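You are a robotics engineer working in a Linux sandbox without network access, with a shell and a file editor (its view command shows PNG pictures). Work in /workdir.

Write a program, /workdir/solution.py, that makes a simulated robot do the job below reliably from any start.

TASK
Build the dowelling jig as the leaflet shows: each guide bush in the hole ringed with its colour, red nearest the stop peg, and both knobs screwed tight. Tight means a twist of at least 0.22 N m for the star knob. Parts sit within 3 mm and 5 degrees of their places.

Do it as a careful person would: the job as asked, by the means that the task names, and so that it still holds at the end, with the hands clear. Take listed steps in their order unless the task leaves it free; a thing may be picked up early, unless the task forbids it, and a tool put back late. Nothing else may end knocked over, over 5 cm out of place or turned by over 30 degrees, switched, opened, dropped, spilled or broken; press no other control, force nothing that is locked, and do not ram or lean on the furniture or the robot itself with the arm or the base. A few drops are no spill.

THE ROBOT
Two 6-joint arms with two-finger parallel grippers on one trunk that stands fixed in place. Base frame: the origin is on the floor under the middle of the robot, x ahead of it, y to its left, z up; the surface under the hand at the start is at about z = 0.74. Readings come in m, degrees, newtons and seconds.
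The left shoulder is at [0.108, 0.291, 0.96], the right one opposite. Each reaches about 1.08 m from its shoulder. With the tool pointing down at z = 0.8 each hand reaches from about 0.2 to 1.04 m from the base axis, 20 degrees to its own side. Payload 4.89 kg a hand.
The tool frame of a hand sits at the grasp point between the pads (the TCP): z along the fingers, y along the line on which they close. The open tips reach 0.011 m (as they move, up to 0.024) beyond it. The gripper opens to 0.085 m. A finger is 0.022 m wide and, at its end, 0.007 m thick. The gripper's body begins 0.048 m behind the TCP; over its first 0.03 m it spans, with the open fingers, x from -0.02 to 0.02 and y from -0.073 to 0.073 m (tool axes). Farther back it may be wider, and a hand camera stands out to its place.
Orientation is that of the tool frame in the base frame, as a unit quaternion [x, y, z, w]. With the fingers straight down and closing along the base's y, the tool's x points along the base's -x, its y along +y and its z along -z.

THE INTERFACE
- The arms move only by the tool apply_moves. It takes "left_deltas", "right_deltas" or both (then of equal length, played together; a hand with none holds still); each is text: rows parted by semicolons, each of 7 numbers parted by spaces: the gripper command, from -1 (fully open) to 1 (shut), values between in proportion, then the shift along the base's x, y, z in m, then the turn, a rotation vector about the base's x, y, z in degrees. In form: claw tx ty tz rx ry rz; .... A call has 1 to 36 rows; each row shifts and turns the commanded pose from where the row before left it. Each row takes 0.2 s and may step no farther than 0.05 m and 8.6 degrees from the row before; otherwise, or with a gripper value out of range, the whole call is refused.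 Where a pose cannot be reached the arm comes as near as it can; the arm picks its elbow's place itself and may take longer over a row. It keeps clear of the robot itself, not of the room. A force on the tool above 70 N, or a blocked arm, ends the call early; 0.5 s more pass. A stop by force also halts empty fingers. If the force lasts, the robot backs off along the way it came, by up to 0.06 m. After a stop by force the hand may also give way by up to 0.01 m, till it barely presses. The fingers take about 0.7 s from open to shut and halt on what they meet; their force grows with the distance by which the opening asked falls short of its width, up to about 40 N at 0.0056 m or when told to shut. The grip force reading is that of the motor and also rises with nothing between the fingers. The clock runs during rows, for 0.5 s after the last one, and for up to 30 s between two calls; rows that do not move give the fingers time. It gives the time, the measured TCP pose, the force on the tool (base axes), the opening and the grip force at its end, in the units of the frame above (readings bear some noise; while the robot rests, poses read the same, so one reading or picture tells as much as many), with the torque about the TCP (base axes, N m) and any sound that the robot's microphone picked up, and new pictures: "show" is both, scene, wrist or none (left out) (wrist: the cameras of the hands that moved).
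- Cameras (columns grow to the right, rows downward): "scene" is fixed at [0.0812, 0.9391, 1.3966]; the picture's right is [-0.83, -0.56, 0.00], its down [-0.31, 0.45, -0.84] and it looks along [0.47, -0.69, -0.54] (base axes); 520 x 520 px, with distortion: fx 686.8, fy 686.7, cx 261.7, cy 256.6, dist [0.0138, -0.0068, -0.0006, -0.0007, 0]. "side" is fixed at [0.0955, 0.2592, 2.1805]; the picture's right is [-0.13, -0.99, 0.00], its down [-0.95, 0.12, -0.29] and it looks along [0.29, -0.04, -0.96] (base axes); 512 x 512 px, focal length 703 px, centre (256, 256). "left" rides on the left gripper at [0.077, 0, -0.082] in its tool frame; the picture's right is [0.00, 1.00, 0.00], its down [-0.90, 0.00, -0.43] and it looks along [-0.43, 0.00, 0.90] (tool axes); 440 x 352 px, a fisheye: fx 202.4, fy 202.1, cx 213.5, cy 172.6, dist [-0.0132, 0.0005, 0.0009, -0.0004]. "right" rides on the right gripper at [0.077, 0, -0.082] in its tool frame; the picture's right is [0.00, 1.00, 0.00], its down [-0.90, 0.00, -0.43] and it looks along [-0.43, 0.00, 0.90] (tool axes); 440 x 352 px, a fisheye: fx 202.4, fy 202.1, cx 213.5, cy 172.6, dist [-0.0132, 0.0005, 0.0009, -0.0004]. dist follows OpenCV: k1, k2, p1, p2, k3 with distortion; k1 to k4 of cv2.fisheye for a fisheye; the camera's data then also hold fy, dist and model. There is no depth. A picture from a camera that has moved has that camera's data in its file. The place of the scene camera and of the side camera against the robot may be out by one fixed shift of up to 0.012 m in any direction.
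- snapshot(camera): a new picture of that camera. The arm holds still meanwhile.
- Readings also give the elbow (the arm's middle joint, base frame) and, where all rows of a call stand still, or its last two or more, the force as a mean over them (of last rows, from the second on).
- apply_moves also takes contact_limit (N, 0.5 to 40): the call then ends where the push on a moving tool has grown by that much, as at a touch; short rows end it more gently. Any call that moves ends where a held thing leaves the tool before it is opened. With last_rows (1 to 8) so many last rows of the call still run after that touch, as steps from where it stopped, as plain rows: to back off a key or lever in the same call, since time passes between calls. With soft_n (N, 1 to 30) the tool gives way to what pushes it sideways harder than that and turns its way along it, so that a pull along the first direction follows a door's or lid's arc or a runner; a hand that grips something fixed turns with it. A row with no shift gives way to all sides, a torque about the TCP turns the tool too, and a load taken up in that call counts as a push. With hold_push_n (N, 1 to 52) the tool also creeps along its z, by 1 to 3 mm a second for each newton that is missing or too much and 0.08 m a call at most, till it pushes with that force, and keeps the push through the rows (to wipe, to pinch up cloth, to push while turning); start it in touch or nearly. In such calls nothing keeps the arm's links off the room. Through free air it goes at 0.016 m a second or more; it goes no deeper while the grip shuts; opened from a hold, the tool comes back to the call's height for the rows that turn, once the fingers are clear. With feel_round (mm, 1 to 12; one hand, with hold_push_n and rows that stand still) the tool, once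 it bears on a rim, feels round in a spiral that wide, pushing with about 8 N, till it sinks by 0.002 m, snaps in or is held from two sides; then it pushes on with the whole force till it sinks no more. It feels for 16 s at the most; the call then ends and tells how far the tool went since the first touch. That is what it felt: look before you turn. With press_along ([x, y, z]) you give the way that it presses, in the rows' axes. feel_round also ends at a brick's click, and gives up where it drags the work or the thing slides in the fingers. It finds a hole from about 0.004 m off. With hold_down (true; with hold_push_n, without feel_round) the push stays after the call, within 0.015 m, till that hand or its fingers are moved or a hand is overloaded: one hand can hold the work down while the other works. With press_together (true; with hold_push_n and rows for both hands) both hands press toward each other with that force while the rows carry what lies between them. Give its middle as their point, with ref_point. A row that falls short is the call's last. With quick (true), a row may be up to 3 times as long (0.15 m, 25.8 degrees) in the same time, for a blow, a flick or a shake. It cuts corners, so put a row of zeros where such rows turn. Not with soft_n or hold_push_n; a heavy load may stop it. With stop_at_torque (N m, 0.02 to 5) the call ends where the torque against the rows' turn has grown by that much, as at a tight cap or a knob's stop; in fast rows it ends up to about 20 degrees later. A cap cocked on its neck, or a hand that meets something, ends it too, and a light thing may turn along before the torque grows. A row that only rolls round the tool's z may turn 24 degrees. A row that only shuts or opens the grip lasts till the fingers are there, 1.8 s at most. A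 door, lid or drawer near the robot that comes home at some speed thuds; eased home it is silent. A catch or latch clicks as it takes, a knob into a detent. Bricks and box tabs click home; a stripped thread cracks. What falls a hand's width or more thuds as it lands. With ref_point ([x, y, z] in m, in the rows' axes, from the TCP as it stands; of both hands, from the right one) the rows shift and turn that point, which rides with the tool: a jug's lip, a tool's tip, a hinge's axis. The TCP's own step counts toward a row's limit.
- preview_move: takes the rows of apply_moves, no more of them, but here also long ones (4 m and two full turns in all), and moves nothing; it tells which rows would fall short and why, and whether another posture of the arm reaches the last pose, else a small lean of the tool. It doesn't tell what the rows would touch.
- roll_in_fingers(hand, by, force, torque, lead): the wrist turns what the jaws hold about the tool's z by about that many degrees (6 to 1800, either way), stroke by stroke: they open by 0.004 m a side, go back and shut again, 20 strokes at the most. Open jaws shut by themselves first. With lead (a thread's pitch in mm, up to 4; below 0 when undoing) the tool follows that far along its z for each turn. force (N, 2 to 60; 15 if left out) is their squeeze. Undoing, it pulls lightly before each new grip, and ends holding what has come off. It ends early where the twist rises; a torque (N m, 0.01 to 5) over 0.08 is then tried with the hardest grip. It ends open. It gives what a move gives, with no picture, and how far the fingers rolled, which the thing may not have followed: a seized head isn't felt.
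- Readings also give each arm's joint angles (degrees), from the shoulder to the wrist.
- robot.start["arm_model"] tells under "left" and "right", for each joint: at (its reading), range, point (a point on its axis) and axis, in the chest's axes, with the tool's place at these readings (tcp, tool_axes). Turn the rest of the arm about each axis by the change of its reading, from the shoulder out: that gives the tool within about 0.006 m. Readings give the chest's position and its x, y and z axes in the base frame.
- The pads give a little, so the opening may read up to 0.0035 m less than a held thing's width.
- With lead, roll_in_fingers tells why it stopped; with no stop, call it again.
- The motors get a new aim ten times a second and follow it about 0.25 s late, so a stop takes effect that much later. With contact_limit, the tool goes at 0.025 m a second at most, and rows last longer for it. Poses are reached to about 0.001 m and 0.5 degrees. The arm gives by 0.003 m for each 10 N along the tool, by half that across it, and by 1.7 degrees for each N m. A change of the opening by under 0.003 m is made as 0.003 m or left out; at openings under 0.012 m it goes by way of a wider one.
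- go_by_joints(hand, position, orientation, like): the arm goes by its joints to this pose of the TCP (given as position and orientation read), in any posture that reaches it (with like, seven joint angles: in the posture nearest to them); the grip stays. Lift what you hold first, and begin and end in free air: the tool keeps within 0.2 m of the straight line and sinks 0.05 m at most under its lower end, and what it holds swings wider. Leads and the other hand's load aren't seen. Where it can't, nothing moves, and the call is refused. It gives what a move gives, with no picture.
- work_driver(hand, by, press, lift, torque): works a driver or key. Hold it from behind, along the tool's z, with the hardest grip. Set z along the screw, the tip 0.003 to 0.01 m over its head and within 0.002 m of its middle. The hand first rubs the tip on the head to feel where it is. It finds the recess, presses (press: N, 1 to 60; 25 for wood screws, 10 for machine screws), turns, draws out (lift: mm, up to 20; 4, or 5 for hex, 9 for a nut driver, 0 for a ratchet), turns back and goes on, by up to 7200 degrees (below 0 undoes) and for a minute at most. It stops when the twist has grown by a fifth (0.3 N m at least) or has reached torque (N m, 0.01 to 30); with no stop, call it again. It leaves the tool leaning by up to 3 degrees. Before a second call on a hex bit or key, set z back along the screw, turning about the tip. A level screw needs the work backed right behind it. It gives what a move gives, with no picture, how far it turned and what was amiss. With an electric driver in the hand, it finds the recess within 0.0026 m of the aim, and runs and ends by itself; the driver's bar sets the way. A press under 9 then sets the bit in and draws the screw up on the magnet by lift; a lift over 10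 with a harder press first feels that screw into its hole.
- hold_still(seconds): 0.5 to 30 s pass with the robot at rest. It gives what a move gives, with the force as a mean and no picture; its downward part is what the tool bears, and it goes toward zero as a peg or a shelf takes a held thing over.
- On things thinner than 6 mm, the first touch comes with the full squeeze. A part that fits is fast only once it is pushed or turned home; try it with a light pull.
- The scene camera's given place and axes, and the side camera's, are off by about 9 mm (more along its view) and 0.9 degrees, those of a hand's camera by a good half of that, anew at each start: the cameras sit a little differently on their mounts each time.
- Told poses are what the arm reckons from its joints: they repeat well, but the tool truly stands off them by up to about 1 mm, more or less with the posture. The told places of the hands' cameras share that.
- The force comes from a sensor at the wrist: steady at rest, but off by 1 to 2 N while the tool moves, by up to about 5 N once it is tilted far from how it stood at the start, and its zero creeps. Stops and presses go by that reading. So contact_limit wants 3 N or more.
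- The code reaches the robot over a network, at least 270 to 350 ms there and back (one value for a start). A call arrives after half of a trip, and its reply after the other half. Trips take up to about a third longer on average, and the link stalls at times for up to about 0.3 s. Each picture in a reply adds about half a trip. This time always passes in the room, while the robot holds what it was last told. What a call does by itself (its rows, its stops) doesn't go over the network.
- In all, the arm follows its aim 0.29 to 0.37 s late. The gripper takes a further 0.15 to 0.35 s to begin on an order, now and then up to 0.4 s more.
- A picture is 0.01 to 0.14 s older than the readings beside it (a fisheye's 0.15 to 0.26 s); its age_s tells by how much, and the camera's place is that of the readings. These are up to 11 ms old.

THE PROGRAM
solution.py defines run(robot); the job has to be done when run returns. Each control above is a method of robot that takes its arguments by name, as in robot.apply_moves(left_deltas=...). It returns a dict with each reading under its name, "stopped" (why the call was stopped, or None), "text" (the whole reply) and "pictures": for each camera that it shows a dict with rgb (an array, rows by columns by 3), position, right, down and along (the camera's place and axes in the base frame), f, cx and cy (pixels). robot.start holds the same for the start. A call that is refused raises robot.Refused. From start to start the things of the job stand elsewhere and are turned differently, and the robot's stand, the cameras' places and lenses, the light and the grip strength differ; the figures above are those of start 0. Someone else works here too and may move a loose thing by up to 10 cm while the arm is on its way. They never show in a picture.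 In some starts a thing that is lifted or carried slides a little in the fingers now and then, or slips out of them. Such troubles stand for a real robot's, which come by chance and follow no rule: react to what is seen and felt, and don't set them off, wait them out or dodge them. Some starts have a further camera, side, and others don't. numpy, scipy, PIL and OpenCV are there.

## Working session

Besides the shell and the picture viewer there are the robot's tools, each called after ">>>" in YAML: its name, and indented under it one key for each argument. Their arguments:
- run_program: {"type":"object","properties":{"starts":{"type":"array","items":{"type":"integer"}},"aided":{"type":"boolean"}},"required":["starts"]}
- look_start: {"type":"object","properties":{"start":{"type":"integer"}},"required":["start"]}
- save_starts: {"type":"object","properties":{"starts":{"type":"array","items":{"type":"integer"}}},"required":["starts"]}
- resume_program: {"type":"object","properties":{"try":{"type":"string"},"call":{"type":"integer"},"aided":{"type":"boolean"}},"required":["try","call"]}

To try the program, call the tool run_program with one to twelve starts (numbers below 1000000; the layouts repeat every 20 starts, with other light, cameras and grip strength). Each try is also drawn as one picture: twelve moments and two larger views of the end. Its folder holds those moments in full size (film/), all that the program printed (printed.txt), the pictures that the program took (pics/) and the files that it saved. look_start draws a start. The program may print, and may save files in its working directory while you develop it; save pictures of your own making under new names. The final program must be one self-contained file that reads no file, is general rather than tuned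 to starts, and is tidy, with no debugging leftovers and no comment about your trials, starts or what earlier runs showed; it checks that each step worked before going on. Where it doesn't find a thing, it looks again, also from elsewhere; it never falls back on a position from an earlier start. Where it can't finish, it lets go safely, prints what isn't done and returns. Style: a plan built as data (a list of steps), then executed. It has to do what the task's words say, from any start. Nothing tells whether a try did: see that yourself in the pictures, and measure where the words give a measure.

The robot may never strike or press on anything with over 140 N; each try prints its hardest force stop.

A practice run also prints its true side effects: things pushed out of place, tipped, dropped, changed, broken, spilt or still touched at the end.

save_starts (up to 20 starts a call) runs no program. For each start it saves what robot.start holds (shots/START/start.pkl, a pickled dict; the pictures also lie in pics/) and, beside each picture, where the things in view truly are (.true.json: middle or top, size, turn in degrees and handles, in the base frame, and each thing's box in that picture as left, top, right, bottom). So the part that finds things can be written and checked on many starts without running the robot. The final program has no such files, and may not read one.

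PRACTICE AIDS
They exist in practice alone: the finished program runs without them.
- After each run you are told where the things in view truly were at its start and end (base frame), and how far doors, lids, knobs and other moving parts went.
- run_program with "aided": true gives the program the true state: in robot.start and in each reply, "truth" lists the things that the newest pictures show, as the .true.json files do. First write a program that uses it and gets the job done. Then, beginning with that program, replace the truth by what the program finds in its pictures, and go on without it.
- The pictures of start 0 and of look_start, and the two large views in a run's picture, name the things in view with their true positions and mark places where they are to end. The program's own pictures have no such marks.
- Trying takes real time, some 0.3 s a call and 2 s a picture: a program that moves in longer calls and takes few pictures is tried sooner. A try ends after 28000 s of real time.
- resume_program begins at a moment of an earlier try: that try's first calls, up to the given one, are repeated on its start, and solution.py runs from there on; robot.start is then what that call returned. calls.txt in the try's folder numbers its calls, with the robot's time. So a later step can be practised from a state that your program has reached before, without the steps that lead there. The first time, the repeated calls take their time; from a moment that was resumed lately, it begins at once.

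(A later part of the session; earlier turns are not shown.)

```bash
cd /workdir; cat src/10_geometry.py src/20_views.py src/30_fitting.py
```

```text
"""Builds the dowelling jig with two arms, guided by their hand cameras and by touch."""
from dataclasses import dataclass, field, replace
from functools import partial

import cv2
import numpy as np
from scipy.spatial.transform import Rotation

MM = 0.001
DEG = np.pi / 180
TABLE = 0.74
X, Y, Z = np.eye(3)


# ---------------------------------------------------------------- poses (4 x 4 matrices)

def make_pose(position=(0, 0, 0), axes=np.eye(3)):
    pose = np.eye(4)
    pose[:3, :3], pose[:3, 3] = axes, position
    return pose


def shift(x=0.0, y=0.0, z=0.0):
    return make_pose((x, y, z))


def turn(axis, degrees):
    return make_pose(axes=Rotation.from_rotvec(np.asarray(axis) * degrees * DEG).as_matrix())


def turn_about(point, axis, degrees):
    return shift(*point) @ turn(axis, degrees) @ shift(*-point)


def flat_pose(x, y, z, yaw):
    return shift(x, y, z) @ turn(Z, yaw)


def at_height(pose, z):
    return shift(z=z - pose[2, 3]) @ pose


def invert(pose):
    return np.linalg.inv(pose)


def carry(pose, points):
    return np.asarray(points) @ pose[:3, :3].T + pose[:3, 3]


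def yaw_of(pose):
    return np.arctan2(pose[1, 0], pose[0, 0]) / DEG


def lean_of(pose):
    return np.arccos(np.clip(pose[2, 2], -1, 1)) / DEG


def turn_between(a, b):
    """The rotation vector, in degrees, that takes pose a to pose b."""
    return Rotation.from_matrix(b[:3, :3] @ a[:3, :3].T).as_rotvec(degrees=True)


def distance(a, b):
    return float(np.linalg.norm(a[:3, 3] - b[:3, 3]))


def wrap(degrees, period=360):
    return (degrees + period / 2) % period - period / 2


def unit(vectors):
    return vectors / (np.linalg.norm(vectors, axis=-1, keepdims=True) + 1e-12)


def ramp(values, zero_at, one_at):
    return np.clip((values - zero_at) / (one_at - zero_at), 0, 1)


# ---------------------------------------------------------------- shapes (sizes given in mm)

def circle(diameter, x=0, y=0, lobe=0):
    """A circle, or with lobe a six-lobed star, as points in metres."""
    angles = np.linspace(0, 2 * np.pi, 48 if lobe else 28, endpoint=False)
    radii = diameter / 2 + lobe * (np.cos(6 * angles) - 1)
    return np.c_[x + radii * np.cos(angles), y + radii * np.sin(angles)] * MM


def rectangle(x0, x1, y0, y1, spacing=4):
    corners = np.array([(x0, y0), (x1, y0), (x1, y1), (x0, y1), (x0, y0)], float)
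    sides = [np.linspace(a, b, max(int(np.linalg.norm(b - a) / spacing), 8), endpoint=False)
             for a, b in zip(corners, corners[1:])]
    return np.concatenate(sides) * MM


class Outline:
    """A closed line at one height, with what shows there: a paint's border, a bore or a pale line."""

    def __init__(self, corners, z, signal):
        following = np.roll(corners, -1, axis=0)
        self.corners, self.z, self.signal = corners, z * MM, signal
        self.points = (corners + following) / 2
        self.along = unit(following - corners)
        self.outward = self.along[:, ::-1] * (1, -1)

    def samples(self, chosen, z, rise):
        count = int(chosen.sum())
        return (np.c_[self.points[chosen], np.full(count, z)], np.c_[self.along[chosen], np.zeros(count)],
                np.c_[self.outward[chosen], np.full(count, rise)])

    def seen_from(self, eye):
        """Points, tangents and outward directions of what an eye sees of it."""
        facing = eye[2] > self.z if self.z else eye[2] < 0
        return self.samples(np.full(len(self.points), facing), self.z, 0.0)


class Prism(Outline):
    """An outline drawn up from z0 to z1."""

    def __init__(self, corners, z0, z1, signal=None):
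        super().__init__(corners, z1, signal)
        self.bottom = z0 * MM
        hull = cv2.convexHull(np.round(corners / MM, 2).astype(np.float32))[:, 0] * MM
        normals = unit(np.roll(hull, -1, axis=0) - hull)[:, ::-1] * (1, -1)
        self.normals = np.r_[np.c_[normals, np.zeros(len(hull))], [Z, -Z]]
        self.offsets = np.r_[(normals * hull).sum(1), self.z, -self.bottom]

    def seen_from(self, eye):
        facing = ((eye[:2] - self.points) * self.outward).sum(1) > 0
        pieces = [self.samples(facing != (eye[2] > self.z), self.z, 1.0),
                  self.samples(facing != (eye[2] < self.bottom), self.bottom, -1.0)]
        heights = np.arange(self.bottom + MM, self.z, 2.5 * MM)
        for i in np.flatnonzero(facing != np.roll(facing, 1)):
            outward = np.r_[self.outward[i] + self.outward[i - 1], 0]
            pieces.append((np.c_[np.tile(self.corners[i], (len(heights), 1)), heights],
                           np.tile(Z, (len(heights), 1)), np.tile(outward, (len(heights), 1))))
        return tuple(np.concatenate(column) for column in zip(*pieces))

    def crossed(self, eye, points, margin, beyond=1.0):
        """Whether the sight lines from the eye to the points pass through the prism."""
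        room = self.offsets + margin - self.normals @ eye
        rate = (points - eye) @ self.normals.T
        with np.errstate(divide='ignore', invalid='ignore'):
            reach = room / rate
        enter = np.where(rate < 0, reach, 0).max(1)
        leave = np.where(rate >= 0, reach, np.inf).min(1)
        return enter < np.minimum(leave, beyond)

    def cloud(self):
        """Points over its two ends."""
        middle = self.corners.mean(0)
        rings = max(int(np.abs(self.corners - middle).max(0).min() / (5 * MM)), 1)
        flat = np.concatenate([middle + (self.corners - middle) * k / rings for k in range(1, rings + 1)])
        return np.concatenate([np.c_[flat, np.full(len(flat), z)] for z in (self.bottom, self.z)])


@dataclass(eq=False)
class Kind:
    """A kind of part. Its frame has the origin in the middle of its lowest end, with z up.

    width, grip_z: what the fingers span, and the height of their tips. period: the turn after which it looks the same.
    tilts: how it may lie. perch: how high it is laid out. least_match: how clearly it must show to count as seen.
    parts: things that ride on it, in its frame.
    """
    name: str
    paint: str
    solids: list
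    marks: list = field(default_factory=list)
    width: float = 0.0
    grip_z: float = 0.0
    period: float = 0.0
    tilts: tuple = (0,)
    perch: float = 0.0
    least_match: float = 0.4
    parts: tuple = ()

    @property
    def deck(self):
        return max(outline.z for outline in self.solids[:1] + self.marks)

    @property
    def long(self):
        return self.solids[0].corners.max() > 0.1

    @property
    def stem(self):
        """The length of its lower end, which goes into a hole or is held while it is handed over."""
        return min(self.solids[-1].z, SHANK * MM)

    @property
    def middle(self):
        return (self.solids[0].bottom + self.solids[0].z) / 2 * Z


BASE_TOP, STUD_TOP, STUD_X, STUD_Y = 24, 93, 105, 20
FENCE_X, FENCE_Y, PEG_X, PEG_Y = 70, 50, -72, 16
SHANK, SPACER_HEIGHT, BAR_HEIGHT, WASHER_HEIGHT = 14, 34, 18, 3
RINGS = {'red': (-45, 12), 'yellow': (0, 15), 'blue': (45, 18)}


def bush(colour, bore):
    shank = RINGS[colour][1]
    return Kind(colour + ' bush', colour,
                [Prism(circle(shank + 6.4), SHANK + 0.3, 25.7, colour), Prism(circle(shank), 0, SHANK)],
                [Outline(circle(bore - 0.7), z, 'bore') for z in (0, 26)],
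                width=(shank + 7) * MM, grip_z=16 * MM, tilts=(0, 77, 180))


BASE = Kind('base', 'slate',
            [Prism(rectangle(-134, 134, -69, 69), 0, BASE_TOP - 1)]
            + [Prism(circle(8, x, STUD_Y), BASE_TOP, STUD_TOP) for x in (-STUD_X, STUD_X)],
            [Outline(rectangle(-134.6, 134.6, -69.6, 69.6), BASE_TOP, 'line'),
             Outline(circle(14, PEG_X, PEG_Y), BASE_TOP, 'line')]
            + [Outline(circle(10, x, FENCE_Y), BASE_TOP, 'line') for x in (-FENCE_X, FENCE_X)],
            period=360, least_match=0.28)
PEG = Kind('stop peg', 'pale', [Prism(circle(20), SHANK + 0.5, 35.5, 'wood'), Prism(circle(12), 0.5, SHANK, 'wood')],
           width=20 * MM, grip_z=19 * MM, tilts=(0, 90, 180), least_match=0.53)
FENCE = Kind('fence', 'brown',
             [Prism(rectangle(-125, 125, -11, 11), 12.5, 38, 'brown')]
             + [Prism(circle(8, x), 0.5, 12, 'pale') for x in (-FENCE_X, FENCE_X)],
             width=22 * MM, grip_z=20 * MM, period=180, tilts=(0, 90, 180))
SPACER = Kind('spacer', 'brown', [Prism(circle(30), 0.5, SPACER_HEIGHT - 1, 'brown')],
              [Outline(circle(9), z, 'bore') for z in (0, SPACER_HEIGHT)], width=30 * MM, grip_z=22 * MM, tilts=(0, 90))
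BAR = Kind('guide bar', 'pale', [Prism(rectangle(-123, 123, -19, 19), 0, BAR_HEIGHT, 'pale')],
           [Outline(circle(hole, x), BAR_HEIGHT, 'bore') for x, hole in [(-STUD_X, 9), (STUD_X, 9), *RINGS.values()]]
           + [Outline(circle(hole + 15.6, x), BAR_HEIGHT, colour) for colour, (x, hole) in RINGS.items()],
           width=38 * MM, grip_z=3.5 * MM, period=360)
RED, YELLOW, BLUE = bush('red', 6), bush('yellow', 8), bush('blue', 10)
WASHER = Kind('washer', 'steel', [Prism(circle(25.4), 0, WASHER_HEIGHT, 'steel')],
              [Outline(circle(9.3), WASHER_HEIGHT, 'bore')], width=26 * MM, grip_z=-5 * MM, perch=22 * MM)
FLAT_WASHER = replace(WASHER, grip_z=-1.5 * MM, perch=0.0)
KNOB = Kind('star knob', 'black', [Prism(circle(40.5, lobe=1.7), 8, 21.5, 'black'), Prism(circle(20), 0, 8, 'black')],
            [Outline(circle(size), z, signal) for size, signal in ((12, 'brass'), (8, 'bore')) for z in (0, 22)],
            width=36 * MM, grip_z=3.5 * MM, period=60, tilts=(0, 46, 90, 180))
LEAFLET = Kind('leaflet', 'paper', [Prism(rectangle(-210, 210, 0, 297, spacing=10), -2, 0, 'paper')], period=360)
LEAFLET_SLOPE, RACK_HEIGHT = 62, 18
TABLE_BEHIND_LEAFLET, WALL_BEHIND_LEAFLET = 0.12, 0.23


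def tip_reach(opening):
    """How far the finger tips stand beyond the TCP at an opening."""
    return float(np.interp(opening, (0, 0.017, 0.03, 0.043, 0.064, 0.085), (23.9, 24.2, 23.6, 22.3, 17.7, 10.7))) * MM


def hand_boxes(opening):
    """Boxes (low corner, high corner) round the fingers, their links, the palm, camera and wrist, in the tool frame."""
    gap, tip = opening / 2 / MM, tip_reach(opening) / MM
    knuckle = 63 + gap / 4
    boxes = [((-11, gap, tip - 12), (11, gap + 8, tip)), ((-11, gap, tip - 38), (11, gap + 12, tip - 12)),
             ((-20, min(gap, 12), -48), (20, gap + 28, tip - 38))]
    boxes += [((x0, -y1, z0), (x1, -y0, z1)) for (x0, y0, z0), (x1, y1, z1) in boxes]
    boxes += [((-20, -knuckle, -78), (20, knuckle, -44)), ((-40, -knuckle, -100), (40, knuckle, -66)),
              ((-70, -50, -300), (50, 50, -85)), ((40, -28, -135), (110, 28, -66))]
    return np.array(boxes, float) * MM


# ---------------------------------------------------------------- pictures

def sample(image, pixels):
    flat = np.asarray(pixels, np.float32).reshape(-1, 2)
    padded = np.resize(flat, (-(-len(flat) // 256) * 256, 2)).reshape(-1, 256, 2)
    values = cv2.remap(image, padded, None, cv2.INTER_LINEAR, borderMode=cv2.BORDER_CONSTANT)
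    return values.reshape(-1, *image.shape[2:])[:len(flat)].reshape(pixels.shape[:-1] + image.shape[2:])


def blur(image, sigma):
    return cv2.GaussianBlur(image, (0, 0), sigma)


def disc(radius):
    return cv2.getStructuringElement(cv2.MORPH_ELLIPSE, (2 * radius + 1,) * 2)


def wood(warm, green):
    return ramp(warm, 0.2, 0.36) * ramp(green, -0.2, -0.12) * ramp(green, 0.26, 0.17)


# How much a colour looks like each paint, from its log ratios against the table's colour:
# warm is red over blue, green is green over the other two, light is the brightness.
PAINTS = {
    'table': lambda warm, green, light: ramp(warm, 0.2, 0.08) * ramp(warm, -0.4, -0.3) * ramp(light, -0.7, -0.5),
    'any': lambda *features: 1 - PAINTS['table'](*features),
    'red': lambda warm, green, light: ramp(green, -0.08, -0.2) * ramp(warm, 0.25, 0.5),
    'yellow': lambda warm, green, light: ramp(green, 0.13, 0.25) * ramp(warm, 0.3, 0.6),
    'blue': lambda warm, green, light: ramp(warm, -0.17, -0.36),
    'wood': lambda warm, green, light: wood(warm - 0.08 + 0.2 * np.maximum(light, 0), green),
    'pale': lambda warm, green, light: wood(warm + 0.2 * np.maximum(light, 0), green) * ramp(light + 7 * green, 0, 0.3),
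    'brown': lambda warm, green, light: wood(warm - 0.08, green) * ramp(light + 7 * green, 0.45, 0.15),
    'steel': lambda warm, green, light: ramp(warm + 2 * green, 0.55, 0.15) * ramp(warm, -0.15, 0),
    'black': lambda warm, green, light: ramp(light, -0.1, -0.45) * ramp(warm, -0.02, 0.08) * ramp(warm, 0.45, 0.3),
    'brass': lambda warm, green, light: ramp(warm, 0.3, 0.6) * ramp(green, 0.04, 0.12),
    'slate': lambda warm, green, light: (ramp(warm - 0.3 * light, 0.02, 0.16) * ramp(light, 0.35, 0.15)
                                         * ramp(warm, 0.45, 0.33)),
    'paper': lambda warm, green, light: ramp(light, 0.15, 0.35) * ramp(warm, 0.05, 0.15),
}


def colour_features(logs):
    return logs[..., 0] - logs[..., 2], logs[..., 1] - (logs[..., 0] + logs[..., 2]) / 2, logs.mean(-1)


class Picture:
    """Log colours against the table's (logs), and what is worked out from them."""

    def __init__(self):
        self.cache = {}

    def remember(self, name, make):
        if name not in self.cache:
            self.cache[name] = np.ascontiguousarray(make(), np.float32)
        return self.cache[name]

    def signal(self, name):
        """A picture that is high inside a paint or bore, or on a thin pale line."""
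        def make():
            warm, green, light = colour_features(self.logs)
            if name == 'bore':
                return ramp(blur(light, 5) - light, -0.3, 0.5)
            if name == 'line':
                return ramp(light - cv2.morphologyEx(light, cv2.MORPH_OPEN, np.ones((5, 5))), 0.04, 0.3)
            return PAINTS[name](warm, green, light)
        return self.remember(name, make)

    def border_match(self, name, inner, middle, outer):
        """How well the pixels on and beside a supposed edge show that edge, from 0 to 1."""
        image = self.signal(name)
        if name == 'line':
            return sample(image, middle)
        inside = sample(image, inner)
        if name not in ('steel', 'pale', 'wood'):
            return np.clip(inside - sample(image, outer), 0, 1)
        warm, green, light = colour_features(sample(self.logs, inner) - sample(self.logs, outer))
        contrast = np.abs(warm + 2 * green) + 0.4 * np.abs(light)
        if name == 'steel':
            return ramp(inside, 0.1, 0.4) * ramp(contrast, 0.05, 0.2)
        return np.maximum(inside - sample(image, outer), 0.8 * inside * ramp(contrast, 0.05, 0.2))


class View(Picture):
    """A picture of a hand's fisheye camera, with its pose and the tool's, and the table and base if they are known."""

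    def __init__(self, picture, tool, opening, mount, table, base=None):
        self.rgb = picture['rgb'].astype(np.float32)
        self.focal = np.array([picture['f'], picture.get('fy', picture['f'])])
        self.centre = np.array([picture['cx'], picture['cy']])
        self.lens = np.r_[picture['dist'][:4][::-1], 1]
        axes = np.array([picture['right'], picture['down'], picture['along']]).T
        self.told = make_pose(picture['position'], Rotation.from_matrix(axes).as_matrix())
        self.tool, self.opening, self.base, self.held = tool, opening, base, []
        self.remount(mount)
        self.refer_to(table)

    def refer_to(self, table):
        self.table, self.cache = table, {}

    def remount(self, mount):
        """Corrects the told pose of the camera by a shift and a rotation vector in its own axes."""
        camera = self.told @ make_pose(mount[:3], Rotation.from_rotvec(mount[3:]).as_matrix())
        self.eye, self.axes = camera[:3, 3], camera[:3, :3]

    def project(self, points):
        local = (points - self.eye) @ self.axes
        radius = np.hypot(local[..., 0], local[..., 1]) + 1e-12
        angle = np.arctan2(radius, local[..., 2])
        scale = angle * np.polyval(self.lens, angle ** 2) / radius
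        return local[..., :2] * scale[..., None] * self.focal + self.centre

    def pixel_size(self, points):
        return np.linalg.norm(points - self.eye, axis=-1) / self.focal[0]

    def in_frame(self, pixels):
        height, width = self.rgb.shape[:2]
        inside = (pixels[..., 1] > 4) & (pixels[..., 1] < height - 5)
        return inside & (np.linalg.norm(pixels - self.centre, axis=-1) < 0.47 * width)

    def behind_hand(self, points, margin):
        local = invert(self.tool)
        eye, rays = carry(local, self.eye), carry(local, points) - carry(local, self.eye)
        hidden = np.zeros(len(points), bool)
        for low, high in hand_boxes(self.opening)[:-2]:
            with np.errstate(divide='ignore', invalid='ignore'):
                near, far = (low - margin - eye) / rays, (high + margin - eye) / rays
            hidden |= np.minimum(near, far).max(1).clip(0) < np.maximum(near, far).min(1).clip(None, 1)
        return hidden

    def pixels_where(self, test):
        """The pixels whose sight lines pass a test."""
        height, width = self.rgb.shape[:2]
        pixels = np.stack(np.meshgrid(np.arange(1.5, width, 4), np.arange(1.5, height, 4)), -1)
        flat = (pixels - self.centre) / self.focal
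        angle = np.linalg.norm(flat, axis=-1, keepdims=True)
        rays = np.concatenate([unit(flat) * np.sin(angle), np.cos(angle)], -1) @ self.axes.T
        passed = self.in_frame(pixels) & test(rays.reshape(-1, 3)).reshape(rays.shape[:2])
        return cv2.resize(passed.astype(np.float32), (width, height)) > 0.99

    @property
    def clear(self):
        """1 where the picture shows the room, 0 where it shows the hand or nothing."""
        def make():
            return self.pixels_where(lambda rays: ~self.behind_hand(self.eye + rays, 6 * MM))
        return self.remember('clear', make)

    @property
    def logs(self):
        """Log colours against the table's, which is the bluest large area in view."""
        def meets_table(rays):
            crossing = Prism(self.table, TABLE / MM - 1, TABLE / MM).crossed(self.eye, self.eye + rays, 0)
            return crossing & ~self.base.hides(self.eye, self.eye + rays, 0, 1) if self.base else crossing

        def make():
            logs, area = np.log(blur(self.rgb, 0.6) + 4), self.clear > 0
            if self.table is not None:
                over_table = area & self.pixels_where(meets_table)
                area = over_table if over_table.mean() > 0.03 else area
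            seen = logs[area][::7]
            warm = colour_features(seen)[0]
            table = seen[(warm > np.percentile(warm, 4)) & (warm < np.percentile(warm, 12) + 0.22)]
            return logs - np.median(table, axis=0)
        return self.remember('logs', make)

    def edge_offsets(self, name, points, steps, reach):
        """How many pixels along steps each point's edge truly lies, and how clear that edge is."""
        offsets = np.arange(-reach - 2, reach + 2.01, 0.5)
        pixels = self.project(points[:, None] + offsets[:, None] * steps[:, None])
        colours = sample(self.rgb, pixels)
        if name == 'line':
            light = colours.mean(-1)
            sharpness = light[:, 3:-3] - (light[:, :-6] + light[:, 6:]) / 2
        else:
            sharpness = np.linalg.norm(colours[:, 4:-2] - colours[:, 2:-4], axis=-1)
        match = self.border_match(name, pixels[:, :-6], pixels[:, 3:-3], pixels[:, 6:])
        offsets, rows = offsets[3:-3], np.arange(len(points))
        merit = np.sqrt(sharpness.clip(0)) * (match + 0.1) * np.exp(-0.5 * (offsets / reach) ** 2)
        best = merit[:, 1:-1].argmax(1) + 1
        for _ in range(2):
            uphill = np.stack([sharpness[rows, best + k] for k in (-1, 0, 1)]).argmax(0) - 1
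            best = (best + uphill).clip(1, len(offsets) - 2)
        before, peak, after = (sharpness[rows, best + k] for k in (-1, 0, 1))
        fine = np.clip((after - before) / (2 * np.maximum(2 * peak - before - after, 1e-3)), -1, 1)
        return offsets[best] + 0.5 * fine, (match[rows, best] + 0.1) * ramp(peak, 2, 12)


def ground_grid(bounds, step, z):
    x0, x1, y0, y1 = bounds
    xs, ys = np.meshgrid(np.arange(x0, x1, step), np.arange(y0, y1, step), indexing='ij')
    return np.stack([xs, ys, np.full_like(xs, z)], -1)


def table_pattern(view, grid, step):
    """The table's mottle as seen from above, and where it shows."""
    warm, _, light = colour_features(view.logs)
    bare = view.clear * (np.abs(warm) < 0.3) * (np.abs(light) < 0.5)
    pixels = view.project(grid)
    steep = np.linalg.norm(grid[..., :2] - view.eye[:2], axis=-1) < 1.3 * (view.eye[2] - TABLE)
    mask = ((sample(cv2.erode(bare, np.ones((7, 7))), pixels) > 0.99) & steep).astype(np.float32)
    pattern = sample(blur(warm, step / (3 * MM)), pixels) * mask
    fine, coarse = (blur(pattern, sigma) / (blur(mask, sigma) + 1e-4) for sigma in (1, 5))
    return fine - coarse, cv2.erode(mask, np.ones((5, 5)))


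def calibrate(views):
    """The correction of a camera's mount that lines up the table's pattern in all views, and the misfit left."""
    eyes = np.array([view.eye[:2] for view in views])
    (x0, y0), (x1, y1) = eyes.min(0) - (0.15, 0.2), eyes.max(0) + (0.25, 0.2)
    mount = np.zeros(6)
    for step in np.repeat((6 * MM, 3 * MM, 1.5 * MM), (6, 4, 3)):
        for view in views:
            view.remount(mount)
        grid = ground_grid((x0, x1, y0, y1), step, TABLE)
        patterns, masks = map(np.array, zip(*(table_pattern(view, grid, step) for view in views)))
        shared = masks.sum(0) >= 2
        slopes = np.stack(np.gradient(patterns, step, axis=(1, 2)), -1)[:, shared]
        patterns, masks = patterns[:, shared], masks[:, shared]
        mean = (patterns * masks).sum(0) / masks.sum(0)
        slope = (slopes * masks[..., None]).sum(0) / masks.sum(0)[:, None]
        effects = []
        for view in views:
            rays = grid[shared] - view.eye
            normals = np.c_[slope, -(slope * rays[:, :2]).sum(1) / rays[:, 2]]
            effects.append(np.c_[normals @ view.axes, np.cross(rays, normals) @ view.axes])
        spread = 1.48 * np.median(np.abs(patterns - mean)[masks > 0])
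        weights = masks / (1 + ((patterns - mean) / (2 * spread)) ** 2)
        shares = weights / weights.sum(0)
        effects = (effects - (effects * shares[..., None]).sum(0)).reshape(-1, 6)
        misfits = (patterns - (patterns * shares).sum(0)).ravel()
        weighted = effects.T * weights.ravel()
        mount += np.linalg.solve(weighted @ effects, weighted @ misfits)
    return mount, spread / mean.std()


# ---------------------------------------------------------------- fitting shapes to pictures

@dataclass(eq=False)
class Thing:
    """A part at a pose, and how well the pictures bear that out."""
    kind: Kind
    pose: np.ndarray
    match: float = 0.0

    @property
    def middle(self):
        return carry(self.pose, self.kind.middle)

    @property
    def foot(self):
        return np.r_[self.middle[:2], self.cloud()[:, 2].min()]

    @property
    def top(self):
        return self.cloud()[:, 2].max()

    def contains(self, points, margin):
        """Whether any of the points lies in it, or within the margin."""
        local = carry(invert(self.pose), points)
        return any((local @ solid.normals.T < solid.offsets + margin).all(-1).any() for solid in self.kind.solids)

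    def hides(self, eye, points, margin, share):
        """Whether it stands, give or take the margin, in the first share of the way from the eye to each point."""
        local = invert(self.pose)
        eye, points = carry(local, eye), carry(local, points)
        return np.any([solid.crossed(eye, points, margin, share) for solid in self.kind.solids], axis=0)

    def clashes(self, others):
        return any(other.contains(self.middle, min(4 * MM, self.kind.deck / 3)) for other in others)

    def cloud(self):
        return carry(self.pose, np.concatenate([solid.cloud() for solid in self.kind.solids]))


def own_edges(kind, pose, view, blockers):
    """For each outline of a part: the points that a view shows, and one pixel's step outward at each."""
    eye = carry(invert(pose), view.eye)
    outlines = [outline for outline in kind.solids + kind.marks if outline.signal]
    found = []
    for index, outline in enumerate(outlines):
        points, tangents, outward = outline.seen_from(eye)
        keep = np.ones(len(points), bool)
        for solid in kind.solids:
            if solid is not outline and outline in kind.solids:
                keep &= ~solid.crossed(eye, points, 0.5 * MM, np.inf if solid.signal == outline.signal else 0.99)
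            elif solid.z > outline.z + MM > MM:
                keep &= ~solid.crossed(eye, points, 1.5 * MM)
        normals = unit(np.cross(points - eye, tangents))
        normals *= np.sign((normals * outward).sum(1))[:, None]
        found.append((np.full(keep.sum(), index), points[keep], normals[keep]))
    owners, points, normals = (np.concatenate(column) for column in zip(*found))
    points, normals = carry(pose, points), normals @ pose[:3, :3].T
    keep = view.in_frame(view.project(points)) & ~view.behind_hand(points, 1.5 * MM)
    for other in blockers:
        keep &= ~other.hides(view.eye, points, MM, 0.97)
    steps = normals * view.pixel_size(points)[:, None]
    return [(outlines[index], points[keep & (owners == index)], steps[keep & (owners == index)])
            for index in np.unique(owners[keep])]


def visible_edges(kind, pose, view, blockers):
    members = [Thing(kind, pose)] + [Thing(part.kind, pose @ part.pose) for part in kind.parts]
    others = members + blockers + view.held
    return [edge for member in members
            for edge in own_edges(member.kind, member.pose, view, [other for other in others if other is not member])]


def edge_match(kind, pose, views, blockers, shifts=np.zeros((1, 3)), width=1.5, facing=(X, Y, Z)):
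    """How well the views show the part's edges that face these ways, at this pose moved by each of the shifts."""
    total, count = np.zeros(len(shifts)), 0
    for view in views:
        for outline, points, steps in visible_edges(kind, pose, view, blockers):
            pixels = view.project(points)
            across = view.project(points + width * steps) - pixels
            rates = np.stack([view.project(points + MM * axis) - pixels for axis in (X, Y, Z)]) / MM
            moved = pixels + np.tensordot(shifts, rates, 1)
            weights = min(1, 60 / len(outline.points)) * np.linalg.norm(np.inner(unit(steps), facing), axis=1)
            total += view.border_match(outline.signal, moved - across, moved, moved + across) @ weights
            count += weights.sum()
    return total / max(count, 20 * len(views), 1)


def slide_search(kind, poses, views, blockers, radius):
    """Each pose slid, within the radius, to where it matches best; the best first."""
    step = max(0.8 * MM, radius / 14)
    line = np.arange(-radius, radius + step / 2, step)
    shifts = np.stack(np.meshgrid(line, line, 0), -1).reshape(-1, 3)
    fits = []
    for pose in poses:
        matches = edge_match(kind, pose, views, blockers, shifts, width=2.0)
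        fits.append(Thing(kind, shift(*shifts[matches.argmax()]) @ pose, float(matches.max())))
    return sorted(fits, key=lambda fit: -fit.match)


def refine(kind, start, views, blockers, freedom, axes=np.eye(3), reaches=(4, 3, 2, 1.5, 1.5)):
    """Pulls a pose onto the edges. freedom: how far (mm, degrees) it is expected to shift along and turn about axes."""
    stiffness = np.diag(1 / (np.asarray(freedom) * np.repeat((MM, DEG), 3)) ** 2)
    pose, moved = start, np.zeros(6)
    for reach in reaches:
        pivot = carry(pose, kind.middle)
        found = []
        for view in views:
            for outline, points, steps in visible_edges(kind, pose, view, blockers):
                rates = steps / (steps ** 2).sum(1, keepdims=True)
                found.append((np.c_[rates @ axes, np.cross(points - pivot, rates) @ axes],
                              *view.edge_offsets(outline.signal, points, steps, reach)))
        if not found:
            return Thing(kind, pose)
        effects, offsets, clarity = (np.concatenate(column) for column in zip(*found))
        change = np.zeros(6)
        for scale in (0.6 * reach, 0.4 * reach, 0.3 * reach, 0.3 * reach):
            weighted = effects.T * clarity / (1 + ((offsets - effects @ change) / scale) ** 2) ** 2
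            change = np.linalg.solve(weighted @ effects + stiffness, weighted @ offsets - stiffness @ moved)
        moved += change
        spin = make_pose(axes=Rotation.from_rotvec(axes @ change[3:]).as_matrix())
        pose = shift(*(pivot + axes @ change[:3])) @ spin @ shift(*-pivot) @ pose
    return Thing(kind, pose, float(edge_match(kind, pose, views, blockers)[0]))
```

```bash
cd /workdir; cat src/50_arms.py src/60_bench.py
```

```text
# ---------------------------------------------------------------- moving the arms

DOWN = turn(Y, 180)
FULL_OPENING, SPARE = 0.085, 10 * MM
ARM_LENGTH, WRIST_AHEAD, WRIST_ASIDE, WRIST_ABOVE = 0.817, 0.1, 0.134, 0.242


class Trouble(Exception):
    """Something did not go as it should."""


class Misfit(Trouble):
    """The part in the hand does not go into its place."""


class Misheld(Trouble):
    """The part in the hand is held so that it cannot be put in."""


class Stuck(Trouble):
    """An arm cannot follow its way."""


class Lost(Trouble):
    """A part is not where it was thought to be."""

    def __init__(self, thing, how):
        super().__init__(f'the {thing.kind.name} {how}')
        self.thing = thing


def hand_pose(x, y, z, yaw=0, pitch=0):
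    """The fingers down, or pitched forward; at yaw 0 the camera is on the robot's side."""
    return flat_pose(x, y, z, yaw) @ turn(Y, -pitch) @ DOWN


def as_text(rows):
    return '; '.join(' '.join(f'{value:.5f}' for value in row) for row in rows)


class Arm:
    def __init__(self, rig, side, sign):
        self.rig, self.side, self.sign = rig, side, sign
        self.root, self.shoulder = np.array([0.06, sign * 0.42, 0.96]), np.array([0.108, sign * 0.291])
        self.parked = hand_pose(0.40, sign * 0.48, 1.0)
        self.asked_opening = FULL_OPENING
        self.mount = np.zeros(6)
        self.load, self.load_width = None, 0.0

    def read(self, name):
        return self.rig.reading[f'{self.side}_{name}']

    @property
    def pose(self):
        return make_pose(self.read('position'), Rotation.from_quat(self.read('orientation')).as_matrix())

    @property
    def opening(self):
        return self.read('grip_width')

    @property
    def other(self):
        return self.rig.right if self is self.rig.left else self.rig.left

    @property
    def held(self):
        """The load, which is kept in the tool's frame, in the robot's."""
        return Thing(self.load.kind, self.pose @ self.load.pose)

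    def view(self):
        rig = self.rig
        view = View(rig.reading['pictures'][self.side], self.pose, self.opening, self.mount, rig.table, rig.base)
        view.held = [self.held] if self.load else []
        return view

    def heading(self, pose):
        """The direction from the shoulder to a pose, and the wrist's roll there."""
        ahead, aside = pose[:2, 3] - self.shoulder
        bearing = np.arctan2(aside, ahead) / DEG
        _, _, sine, cosine = Rotation.from_matrix((pose @ DOWN)[:3, :3]).as_quat()
        return bearing, wrap(2 * np.arctan2(sine, cosine) / DEG - bearing)

    def overreach(self, point):
        """How far a point lies beyond the stretched arm with its fingers down; below 0 where it lies within reach."""
        ahead, aside, up = point + WRIST_ABOVE * Z - self.root
        outward = np.sqrt(max(ahead ** 2 + aside ** 2 - WRIST_ASIDE ** 2, 0)) - WRIST_AHEAD
        return np.hypot(outward, up) - ARM_LENGTH

    def within_reach(self, pose):
        while self.overreach(pose[:3, 3]) > -5 * MM:
            pose = shift(*unit((self.root - pose[:3, 3])[:2]) * MM) @ pose
        return pose

    def line(self, start, end, stride=0.04):
        """Poses, a row apart, on a straight way that keeps the wrist's roll off its stop."""
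        yaws = [sum(self.heading(pose)) for pose in (start, end)]
        tilts = [Rotation.from_matrix((pose @ DOWN @ turn(Z, -yaw))[:3, :3]).as_rotvec(degrees=True)
                 for pose, yaw in zip((start, end), yaws)]
        turning = abs(yaws[1] - yaws[0]) + np.linalg.norm(tilts[1] - tilts[0])
        count = int(max(distance(start, end) / stride, turning / 8.3)) + 1
        ends = np.array([np.r_[pose[:3, 3], tilt, yaw] for pose, tilt, yaw in zip((start, end), tilts, yaws)])
        mixes = np.linspace(*ends, count + 1)[1:]
        return [shift(*mix[:3]) @ turn(mix[3:6], 1) @ turn(Z, mix[6]) @ DOWN for mix in mixes]

    def way(self, waypoints, stride=0.04):
        legs = zip([self.pose] + waypoints, waypoints)
        return [self.within_reach(pose) for start, end in legs for pose in self.line(start, end, stride)]

    def rows(self, poses, count):
        """The rows that lead through the poses, made up to a count with rows that stand still."""
        claw = 1 - 2 * self.asked_opening / FULL_OPENING
        steps = [[claw, *(b[:3, 3] - a[:3, 3]), *turn_between(a, b)] for a, b in zip([self.pose] + poses, poses)]
        return steps + [[claw] + [0] * 6] * (count - len(steps))

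    def reaches(self, waypoints):
        poses = self.way(waypoints)
        rows = self.rows(poses[::-(len(poses) // Rig.MOST_ROWS + 1)][::-1], 0)
        return 'every row is in reach' in self.rig.robot.preview_move(**{f'{self.side}_deltas': as_text(rows)})['text']

    def go(self, *waypoints, stride=0.04, **options):
        return self.rig.move({self: self.way(list(waypoints), stride)}, **options)

    def look(self, *waypoints, **options):
        self.go(*waypoints, rest=3, show='wrist', **options)
        return self.view()

    def unwind(self):
        """Goes to its parking place joint by joint, back into the posture in which it began."""
        self.rig.call('go_by_joints', hand=self.side, position=self.parked[:3, 3].tolist(),
                      orientation=Rotation.from_matrix(self.parked[:3, :3]).as_quat().tolist(),
                      like=self.rig.robot.start[f'{self.side}_joint angles'])

    def set_opening(self, opening):
        self.asked_opening = min(opening, FULL_OPENING)
        self.rig.call('apply_moves', **{f'{self.side}_deltas': as_text(self.rows([], 5))})

    def grip(self, load, width):
        """Shuts the fingers, and tells whether they hold something of this width."""
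        self.set_opening(0)
        print('  grip', self.opening, self.read('grasp_force'))  # DEV
        if -4 * MM < self.opening - width < 3 * MM:
            self.load, self.load_width = load, self.opening
        else:
            self.set_opening(max(self.opening, width) + SPARE)
        return bool(self.load)

    def release(self):
        self.load = None
        self.set_opening(self.load_width + SPARE)


class Rig:
    """The robot, its latest readings, and what its cameras take their bearings from: the table and the base on it."""
    MOST_ROWS = 36

    def __init__(self, robot):
        self.robot, self.reading, self.table, self.base = robot, robot.start, None, None
        self.arms = self.left, self.right = Arm(self, 'left', 1), Arm(self, 'right', -1)

    @property
    def holder(self):
        return next((arm for arm in self.arms if arm.load), None)

    def call(self, control, **arguments):
        self.reading = getattr(self.robot, control)(**arguments)
        for arm in self.arms:
            gone = f'({arm.side} hand): the held thing left' in self.reading['text']
            if arm.load and (gone or arm.opening < min(arm.load_width, arm.load.kind.width) - 5 * MM):
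                dropped = arm.held
                print('  DROP', self.reading['stopped'], dropped.middle / MM, arm.opening)  # DEV
                arm.release()
                raise Lost(dropped, 'slipped out of the fingers')
        return self.reading

    def move(self, ways, rest=1, show='none', **options):
        """Plays each arm's poses. Tells whether it was stopped, which only a move with options may be."""
        count = max(map(len, ways.values())) + rest
        rows = {arm: arm.rows(poses, count) for arm, poses in ways.items()}
        for first in range(0, count, self.MOST_ROWS):
            last = first + self.MOST_ROWS
            deltas = {f'{arm.side}_deltas': as_text(rows[arm][first:last]) for arm in rows}
            stop = self.call('apply_moves', show=show if last >= count else 'none', **deltas, **options)['stopped']
            if stop and not options:
                raise Trouble(f'a move was stopped: {stop}')
            if stop:
                return True
            if 'out of reach' in self.reading['text']:
                raise Stuck('an arm fell short of its way')
        return False


# ---------------------------------------------------------------- keeping track of the bench

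TRAVEL_Z = 0.94
LEAFLET_LOOKS = [(0.50, 0.17, 1.04, 0, 35), (0.48, 0.32, 1.02, -20, 35), (0.46, 0.17, 0.98, 15, 45)]
SURVEY = [(0.42, 0.16, 0.95, 0), (0.42, 0.42, 0.95, 0), (0.55, 0.32, 0.88, 100), (0.60, 0.32, 0.88, 0),
          (0.55, 0.32, 0.88, -100), (0.60, 0.14, 0.95, 0), (0.78, 0.14, 0.95, 0), (0.80, 0.42, 0.95, 0)]
SECOND_SURVEY = [(0.66, 0.46, 0.92, 50), (0.36, 0.36, 0.92, 100), (0.36, 0.20, 0.92, -60), (0.68, 0.22, 0.92, -60)]
FINDING_ORDER = [BASE, BAR, FENCE, RED, YELLOW, BLUE, WASHER, SPACER, KNOB, PEG]
CLEAR_LEAD, MOST_MISFIT = 0.15, 0.6


def gap_to(tool, opening, cloud):
    """The distance from a hand to the nearest of some points; below 0 where one lies inside it."""
    points = carry(invert(tool), cloud[np.linalg.norm(cloud - tool[:3, 3], axis=1) < 0.25])
    boxes = hand_boxes(opening)
    beyond = np.maximum(boxes[:, :1] - points, points - boxes[:, 1:])
    return np.min(np.linalg.norm(beyond.clip(0), axis=-1) + beyond.max(-1).clip(None, 0), initial=0.1)


def unperched(kind):
    return FLAT_WASHER if kind is WASHER else kind


class Bench:
    """What stands on the table and where, and the ways over it."""

    def __init__(self, rig):
        self.rig = rig
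        self.leaflet = self.base = None
        self.racks, self.loose, self.fitted = [], [], []
        self.failed_grips, self.doubted = [], []

    def things(self, but=None):
        return [thing for thing in [self.leaflet, self.base] + self.racks + self.loose + self.fitted
                if thing and thing is not but]

    def around(self, part):
        """The other things, but for those that a part stands on or in."""
        return [thing for thing in self.things(but=part) if not thing.contains(part.foot, 2 * MM + part.kind.perch)]

    def arm_for(self, point):
        return self.rig.left if point[1] > 0 else self.rig.right

    def cramped(self, arm, pose, margin):
        """Whether the hand or its load would come within a margin of the leaflet or of the wall behind it."""
        if not self.leaflet:
            return False
        load = carry(pose, arm.load.cloud()[::5] if arm.load else np.zeros((1, 3)))
        farthest = max(pose[0, 3] + max(0.085, 0.115 * pose[0, 0]), load[:, 0].max())
        return (farthest + margin > self.leaflet.pose[0, 3] + WALL_BEHIND_LEAFLET or self.leaflet.contains(load, margin)
                or gap_to(pose, arm.asked_opening, self.leaflet.cloud()[::3]) < margin)

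    def drawn_back(self, arm, pose):
        """The pose, drawn back toward the robot until it has room."""
        while any(self.cramped(arm, shift(x=-back) @ pose, 0.035) for back in (0, 0.1, 0.2)) and pose[0, 3] > 0.35:
            pose = shift(x=-0.02) @ pose
        return pose

    def route(self, arm, goal):
        """Waypoints up, across and down to a pose, round the leaflet where need be."""
        ends = [at_height(pose, max(pose[2, 3], TRAVEL_Z)) for pose in (arm.pose, goal)]
        for limit in (1.2, 0.7, 0.62, 0.54, 0.46):
            across = [shift(x=min(0, limit - pose[0, 3])) @ pose for pose in ends]
            if not any(self.cramped(arm, pose, 0.02) for pose in arm.line(*across)[:-1]):
                break
        waypoints = [arm.pose]
        for pose in (ends[0], *across, ends[1], goal):
            if distance(pose, waypoints[-1]) > 0.1 * MM or np.abs(turn_between(pose, waypoints[-1])).max() > 0.01:
                waypoints.append(pose)
        return waypoints[1:]

    def park(self, arm):
        try:
            if distance(arm.pose, arm.parked) > 0.01:
                arm.go(*self.route(arm, arm.parked))
        except Stuck:
            if arm.pose[2, 3] < TRAVEL_Z - 0.02:
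                raise
            arm.unwind()

    def park_both(self):
        for arm in self.rig.arms:
            self.park(arm)

    def look_from(self, arm, pose):
        self.park(arm.other)
        return arm.look(*self.route(arm, pose))

    def glance(self, routes):
        """Views from where the arms get to on their routes, be it short of the ends."""
        try:
            self.rig.move({arm: arm.way(route) for arm, route in routes.items()}, rest=3, show='wrist')
        except Stuck:
            self.rig.move({arm: [] for arm in routes}, rest=3, show='wrist')
        return [arm.view() for arm in routes]

    def look_with_both(self, x, y, z, yaw, pitch=0):
        poses = {arm: hand_pose(x, arm.sign * y, z, arm.sign * yaw, pitch) for arm in self.rig.arms}
        return self.glance({arm: [self.drawn_back(arm, pose)] for arm, pose in poses.items()})

    def look_closely(self, point, z, yaws=(-50, 50), arm=None):
        """Views of a point from different sides."""
        arm = arm or self.arm_for(point)
        poses = [hand_pose(*point[:2], z, yaw) @ shift(x=-0.02) for yaw in yaws]
        if arm.heading(arm.pose)[1] > 0:
            poses.reverse()
        self.park(arm.other)
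        return [view for pose in poses for view in self.glance({arm: self.route(arm, self.drawn_back(arm, pose))})]

    def candidates(self, kind, count, views, anywhere):
        """Where a kind of part may be: as parts are laid out, or anywhere, which takes in the tops of other things."""
        places = [(kind, None)]
        if anywhere:
            decks = [self.base] + self.racks + [thing for thing in self.fitted + self.loose if thing.kind is BAR]
            places += [(unperched(kind), deck) for deck in decks + [None] * (kind.perch > 0)]
        fits = [fit for sought, deck in places
                for fit in search(sought, views, self.rig.table, self.things(), count, deck)]
        return sorted(fits, key=lambda fit: -fit.match)

    def find(self, kind, count, views, anywhere=False):
        """Up to so many parts of a kind. Doubtful places get a closer look, which is added to the views."""
        fits = self.candidates(kind, count, views, anywhere)
        weakest = fits[count - 1].match if len(fits) >= count else 0
        rivals = [fit for fit in fits[:count + 2] if fit.match > max(weakest - CLEAR_LEAD, kind.least_match / 2)]
        print(kind.name, [(round(float(f.match), 2), f.middle / MM, round(lean_of(f.pose))) for f in rivals])  # DEV
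        unsure = len(rivals) > count or weakest < kind.least_match
        doubtful = [fit for fit in rivals
                    if (unsure and fit.match < weakest + CLEAR_LEAD) or anywhere or lean_of(fit.pose) > 20]
        if doubtful:
            for fit in doubtful:
                views += self.look_closely(fit.middle, max(0.87, fit.middle[2] + 0.1), (-75, 75))
            fits = self.candidates(kind, count, views, anywhere)
            print('  again', [(round(float(f.match), 2), f.middle / MM, round(lean_of(f.pose))) for f in fits[:count + 1]])  # DEV
        return [fit for fit in fits[:count] if fit.match > kind.least_match]

    def find_all(self, kind, count, views, anywhere=False):
        for stations in ([], SECOND_SURVEY):
            for station in stations:
                views += self.look_from_both(*station)
            found = self.find(kind, count, views, anywhere)
            if len(found) == count:
                return found
        raise Trouble(f'no {kind.name} is to be seen')

    def look_from_both(self, *station):
        for arm in self.rig.arms:
            if arm.sign * arm.pose[1, 3] < 0.13 or arm.pose[2, 3] < 0.91:
                self.park(arm)
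        return self.look_with_both(*station)

    def sight_leaflet(self):
        """Looks ahead until the leaflet is seen, and gives the pair of views that show it."""
        for station in LEAFLET_LOOKS:
            pair = self.look_with_both(*station)
            self.leaflet = find_leaflet(pair)
            if self.leaflet:
                return pair
        raise Trouble('no leaflet is to be seen')

    def line_up_cameras(self):
        """Looks the table over until its pattern tells how the hand cameras sit, and gives the pairs of views."""
        pairs = []
        for stations in (SURVEY, SECOND_SURVEY):
            pairs += [self.look_with_both(*station) for station in stations]
            (self.rig.left.mount, self.rig.right.mount), misfits = zip(*map(calibrate, zip(*pairs)))
            print('misfits', misfits)  # DEV
            if max(misfits) < MOST_MISFIT:
                return pairs
        raise Trouble('the cameras could not be lined up')

    def survey(self, kinds):
        """Finds the leaflet, the table, the base, the racks and these parts."""
        views = []
        for pair in [self.sight_leaflet()] + self.line_up_cameras():
            for arm, view in zip(self.rig.arms, pair):
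                view.remount(arm.mount)
                views.append(view)
        self.leaflet = fit_leaflet(self.leaflet.pose, views)
        far_edge = self.leaflet.pose[0, 3] + TABLE_BEHIND_LEAFLET
        self.rig.table = np.minimum(table_top(views), (far_edge, np.inf)).astype(np.float32)
        print('leaflet', self.leaflet.match, self.leaflet.pose[:3, 3], self.rig.table.ravel())  # DEV
        for view in views:
            view.refer_to(self.rig.table)
        self.base = self.rig.base = self.find_all(BASE, 1, views)[0]
        for kind in FINDING_ORDER[1:]:
            if kind is WASHER:
                blocks = find_racks(views, self.rig.table, self.things())
                self.racks = [block for block in blocks if block.middle[0] < self.leaflet.pose[0, 3] + 0.05]
            self.loose += self.find_all(kind, kinds.count(kind), views)

    def find_again(self, thing):
        """Looks for a lost thing near its last place, all over the table, and over its seat if it was on the jig."""
        def promise(fit):
            failures = sum(np.linalg.norm(tool[:2, 3] - fit.middle[:2]) < 0.02 for tool in self.failed_grips)
            return fit.match - 0.1 * failures - CLEAR_LEAD * ramp(np.linalg.norm(fit.middle - thing.middle), 0, 0.3)

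        self.loose = [other for other in self.loose if other is not thing]
        kind = WASHER if thing.kind is FLAT_WASHER else thing.kind
        views = self.look_closely(thing.middle, 0.96)
        views += [view for x, y, _, yaw in SURVEY for view in self.look_from_both(x, y, 0.95, yaw)]
        found = self.find(kind, 2, views, anywhere=True)
        if any(other.contains(thing.cloud(), 2 * MM) for other in [self.base] + self.fitted):
            near = self.look_closely(thing.middle, 0.92, (-75, 75))
            raised = [Thing(unperched(kind), shift(z=z * MM) @ thing.pose) for z in range(0, 25, 6)]
            fits = [follow(guess, near, self.things(), rise=3, tip=2) for guess in raised]
            found += [fit for fit in fits if fit.match > kind.least_match]
        self.loose.append(max(found or self.find_all(kind, 1, views, anywhere=True), key=promise))

    def jig(self):
        """The base with what has been fitted to it, as one thing."""
        parts = [Thing(part.kind, invert(self.base.pose) @ part.pose) for part in self.fitted]
        return Thing(replace(BASE, paint='any', parts=parts), self.base.pose)

    def move_jig(self, motion):
        for thing in [self.base] + self.fitted:
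            thing.pose = motion @ thing.pose

    def sight_jig(self, views, blockers=(), ends=False):
        """Follows the jig, and tells whether it was seen, if asked with its ends and not only its long sides.

        Without its ends it is not followed lengthwise. A faint sighting counts only if it shows no change.
        """
        jig, blockers = self.jig(), [self.leaflet, *self.racks, *self.loose, *blockers]
        seen = follow(jig, views, blockers)
        length = seen.pose[:3, 0]
        ends_show = edge_match(jig.kind, seen.pose, views, blockers, facing=[length])[0] > 0.25
        if not ends_show:
            seen.pose = shift(*length * (length @ (jig.middle - seen.middle))) @ seen.pose
        moved = np.linalg.norm(seen.cloud() - jig.cloud(), axis=1).max()
        print(f'  jig {seen.match:.2f}', (seen.middle - jig.middle)[:2] / MM, round(wrap(yaw_of(seen.pose) - yaw_of(jig.pose)), 2), edge_match(jig.kind, seen.pose, views, blockers, facing=[seen.pose[:3, 0]]))  # DEV
        if seen.match < (0.2 if moved < 2.5 * MM else 0.4) or ends and not ends_show:
            return False
        self.move_jig(seen.pose @ invert(jig.pose))
        return True

    def find_jig(self):
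        """Looks for the jig with an empty hand, from high up and from three sides."""
        jig, holder = self.jig(), self.rig.holder
        views = self.look_closely(jig.middle, 1.0, (-60, 0, 60), holder and holder.other)
        known = [self.leaflet] + self.racks + self.loose
        fits = [follow(jig, views, known)] + search(jig.kind, views, self.rig.table, known, 1)
        seen = max(fits, key=lambda fit: fit.match)
        print(f'  find_jig {seen.match:.2f}', (seen.middle - jig.middle)[:2] / MM, round(wrap(yaw_of(seen.pose) - yaw_of(jig.pose)), 2), np.array([f.match for f in fits]))  # DEV
        if seen.match < 0.25:
            raise Trouble('the jig is not to be seen')
        self.move_jig(seen.pose @ invert(jig.pose))
```

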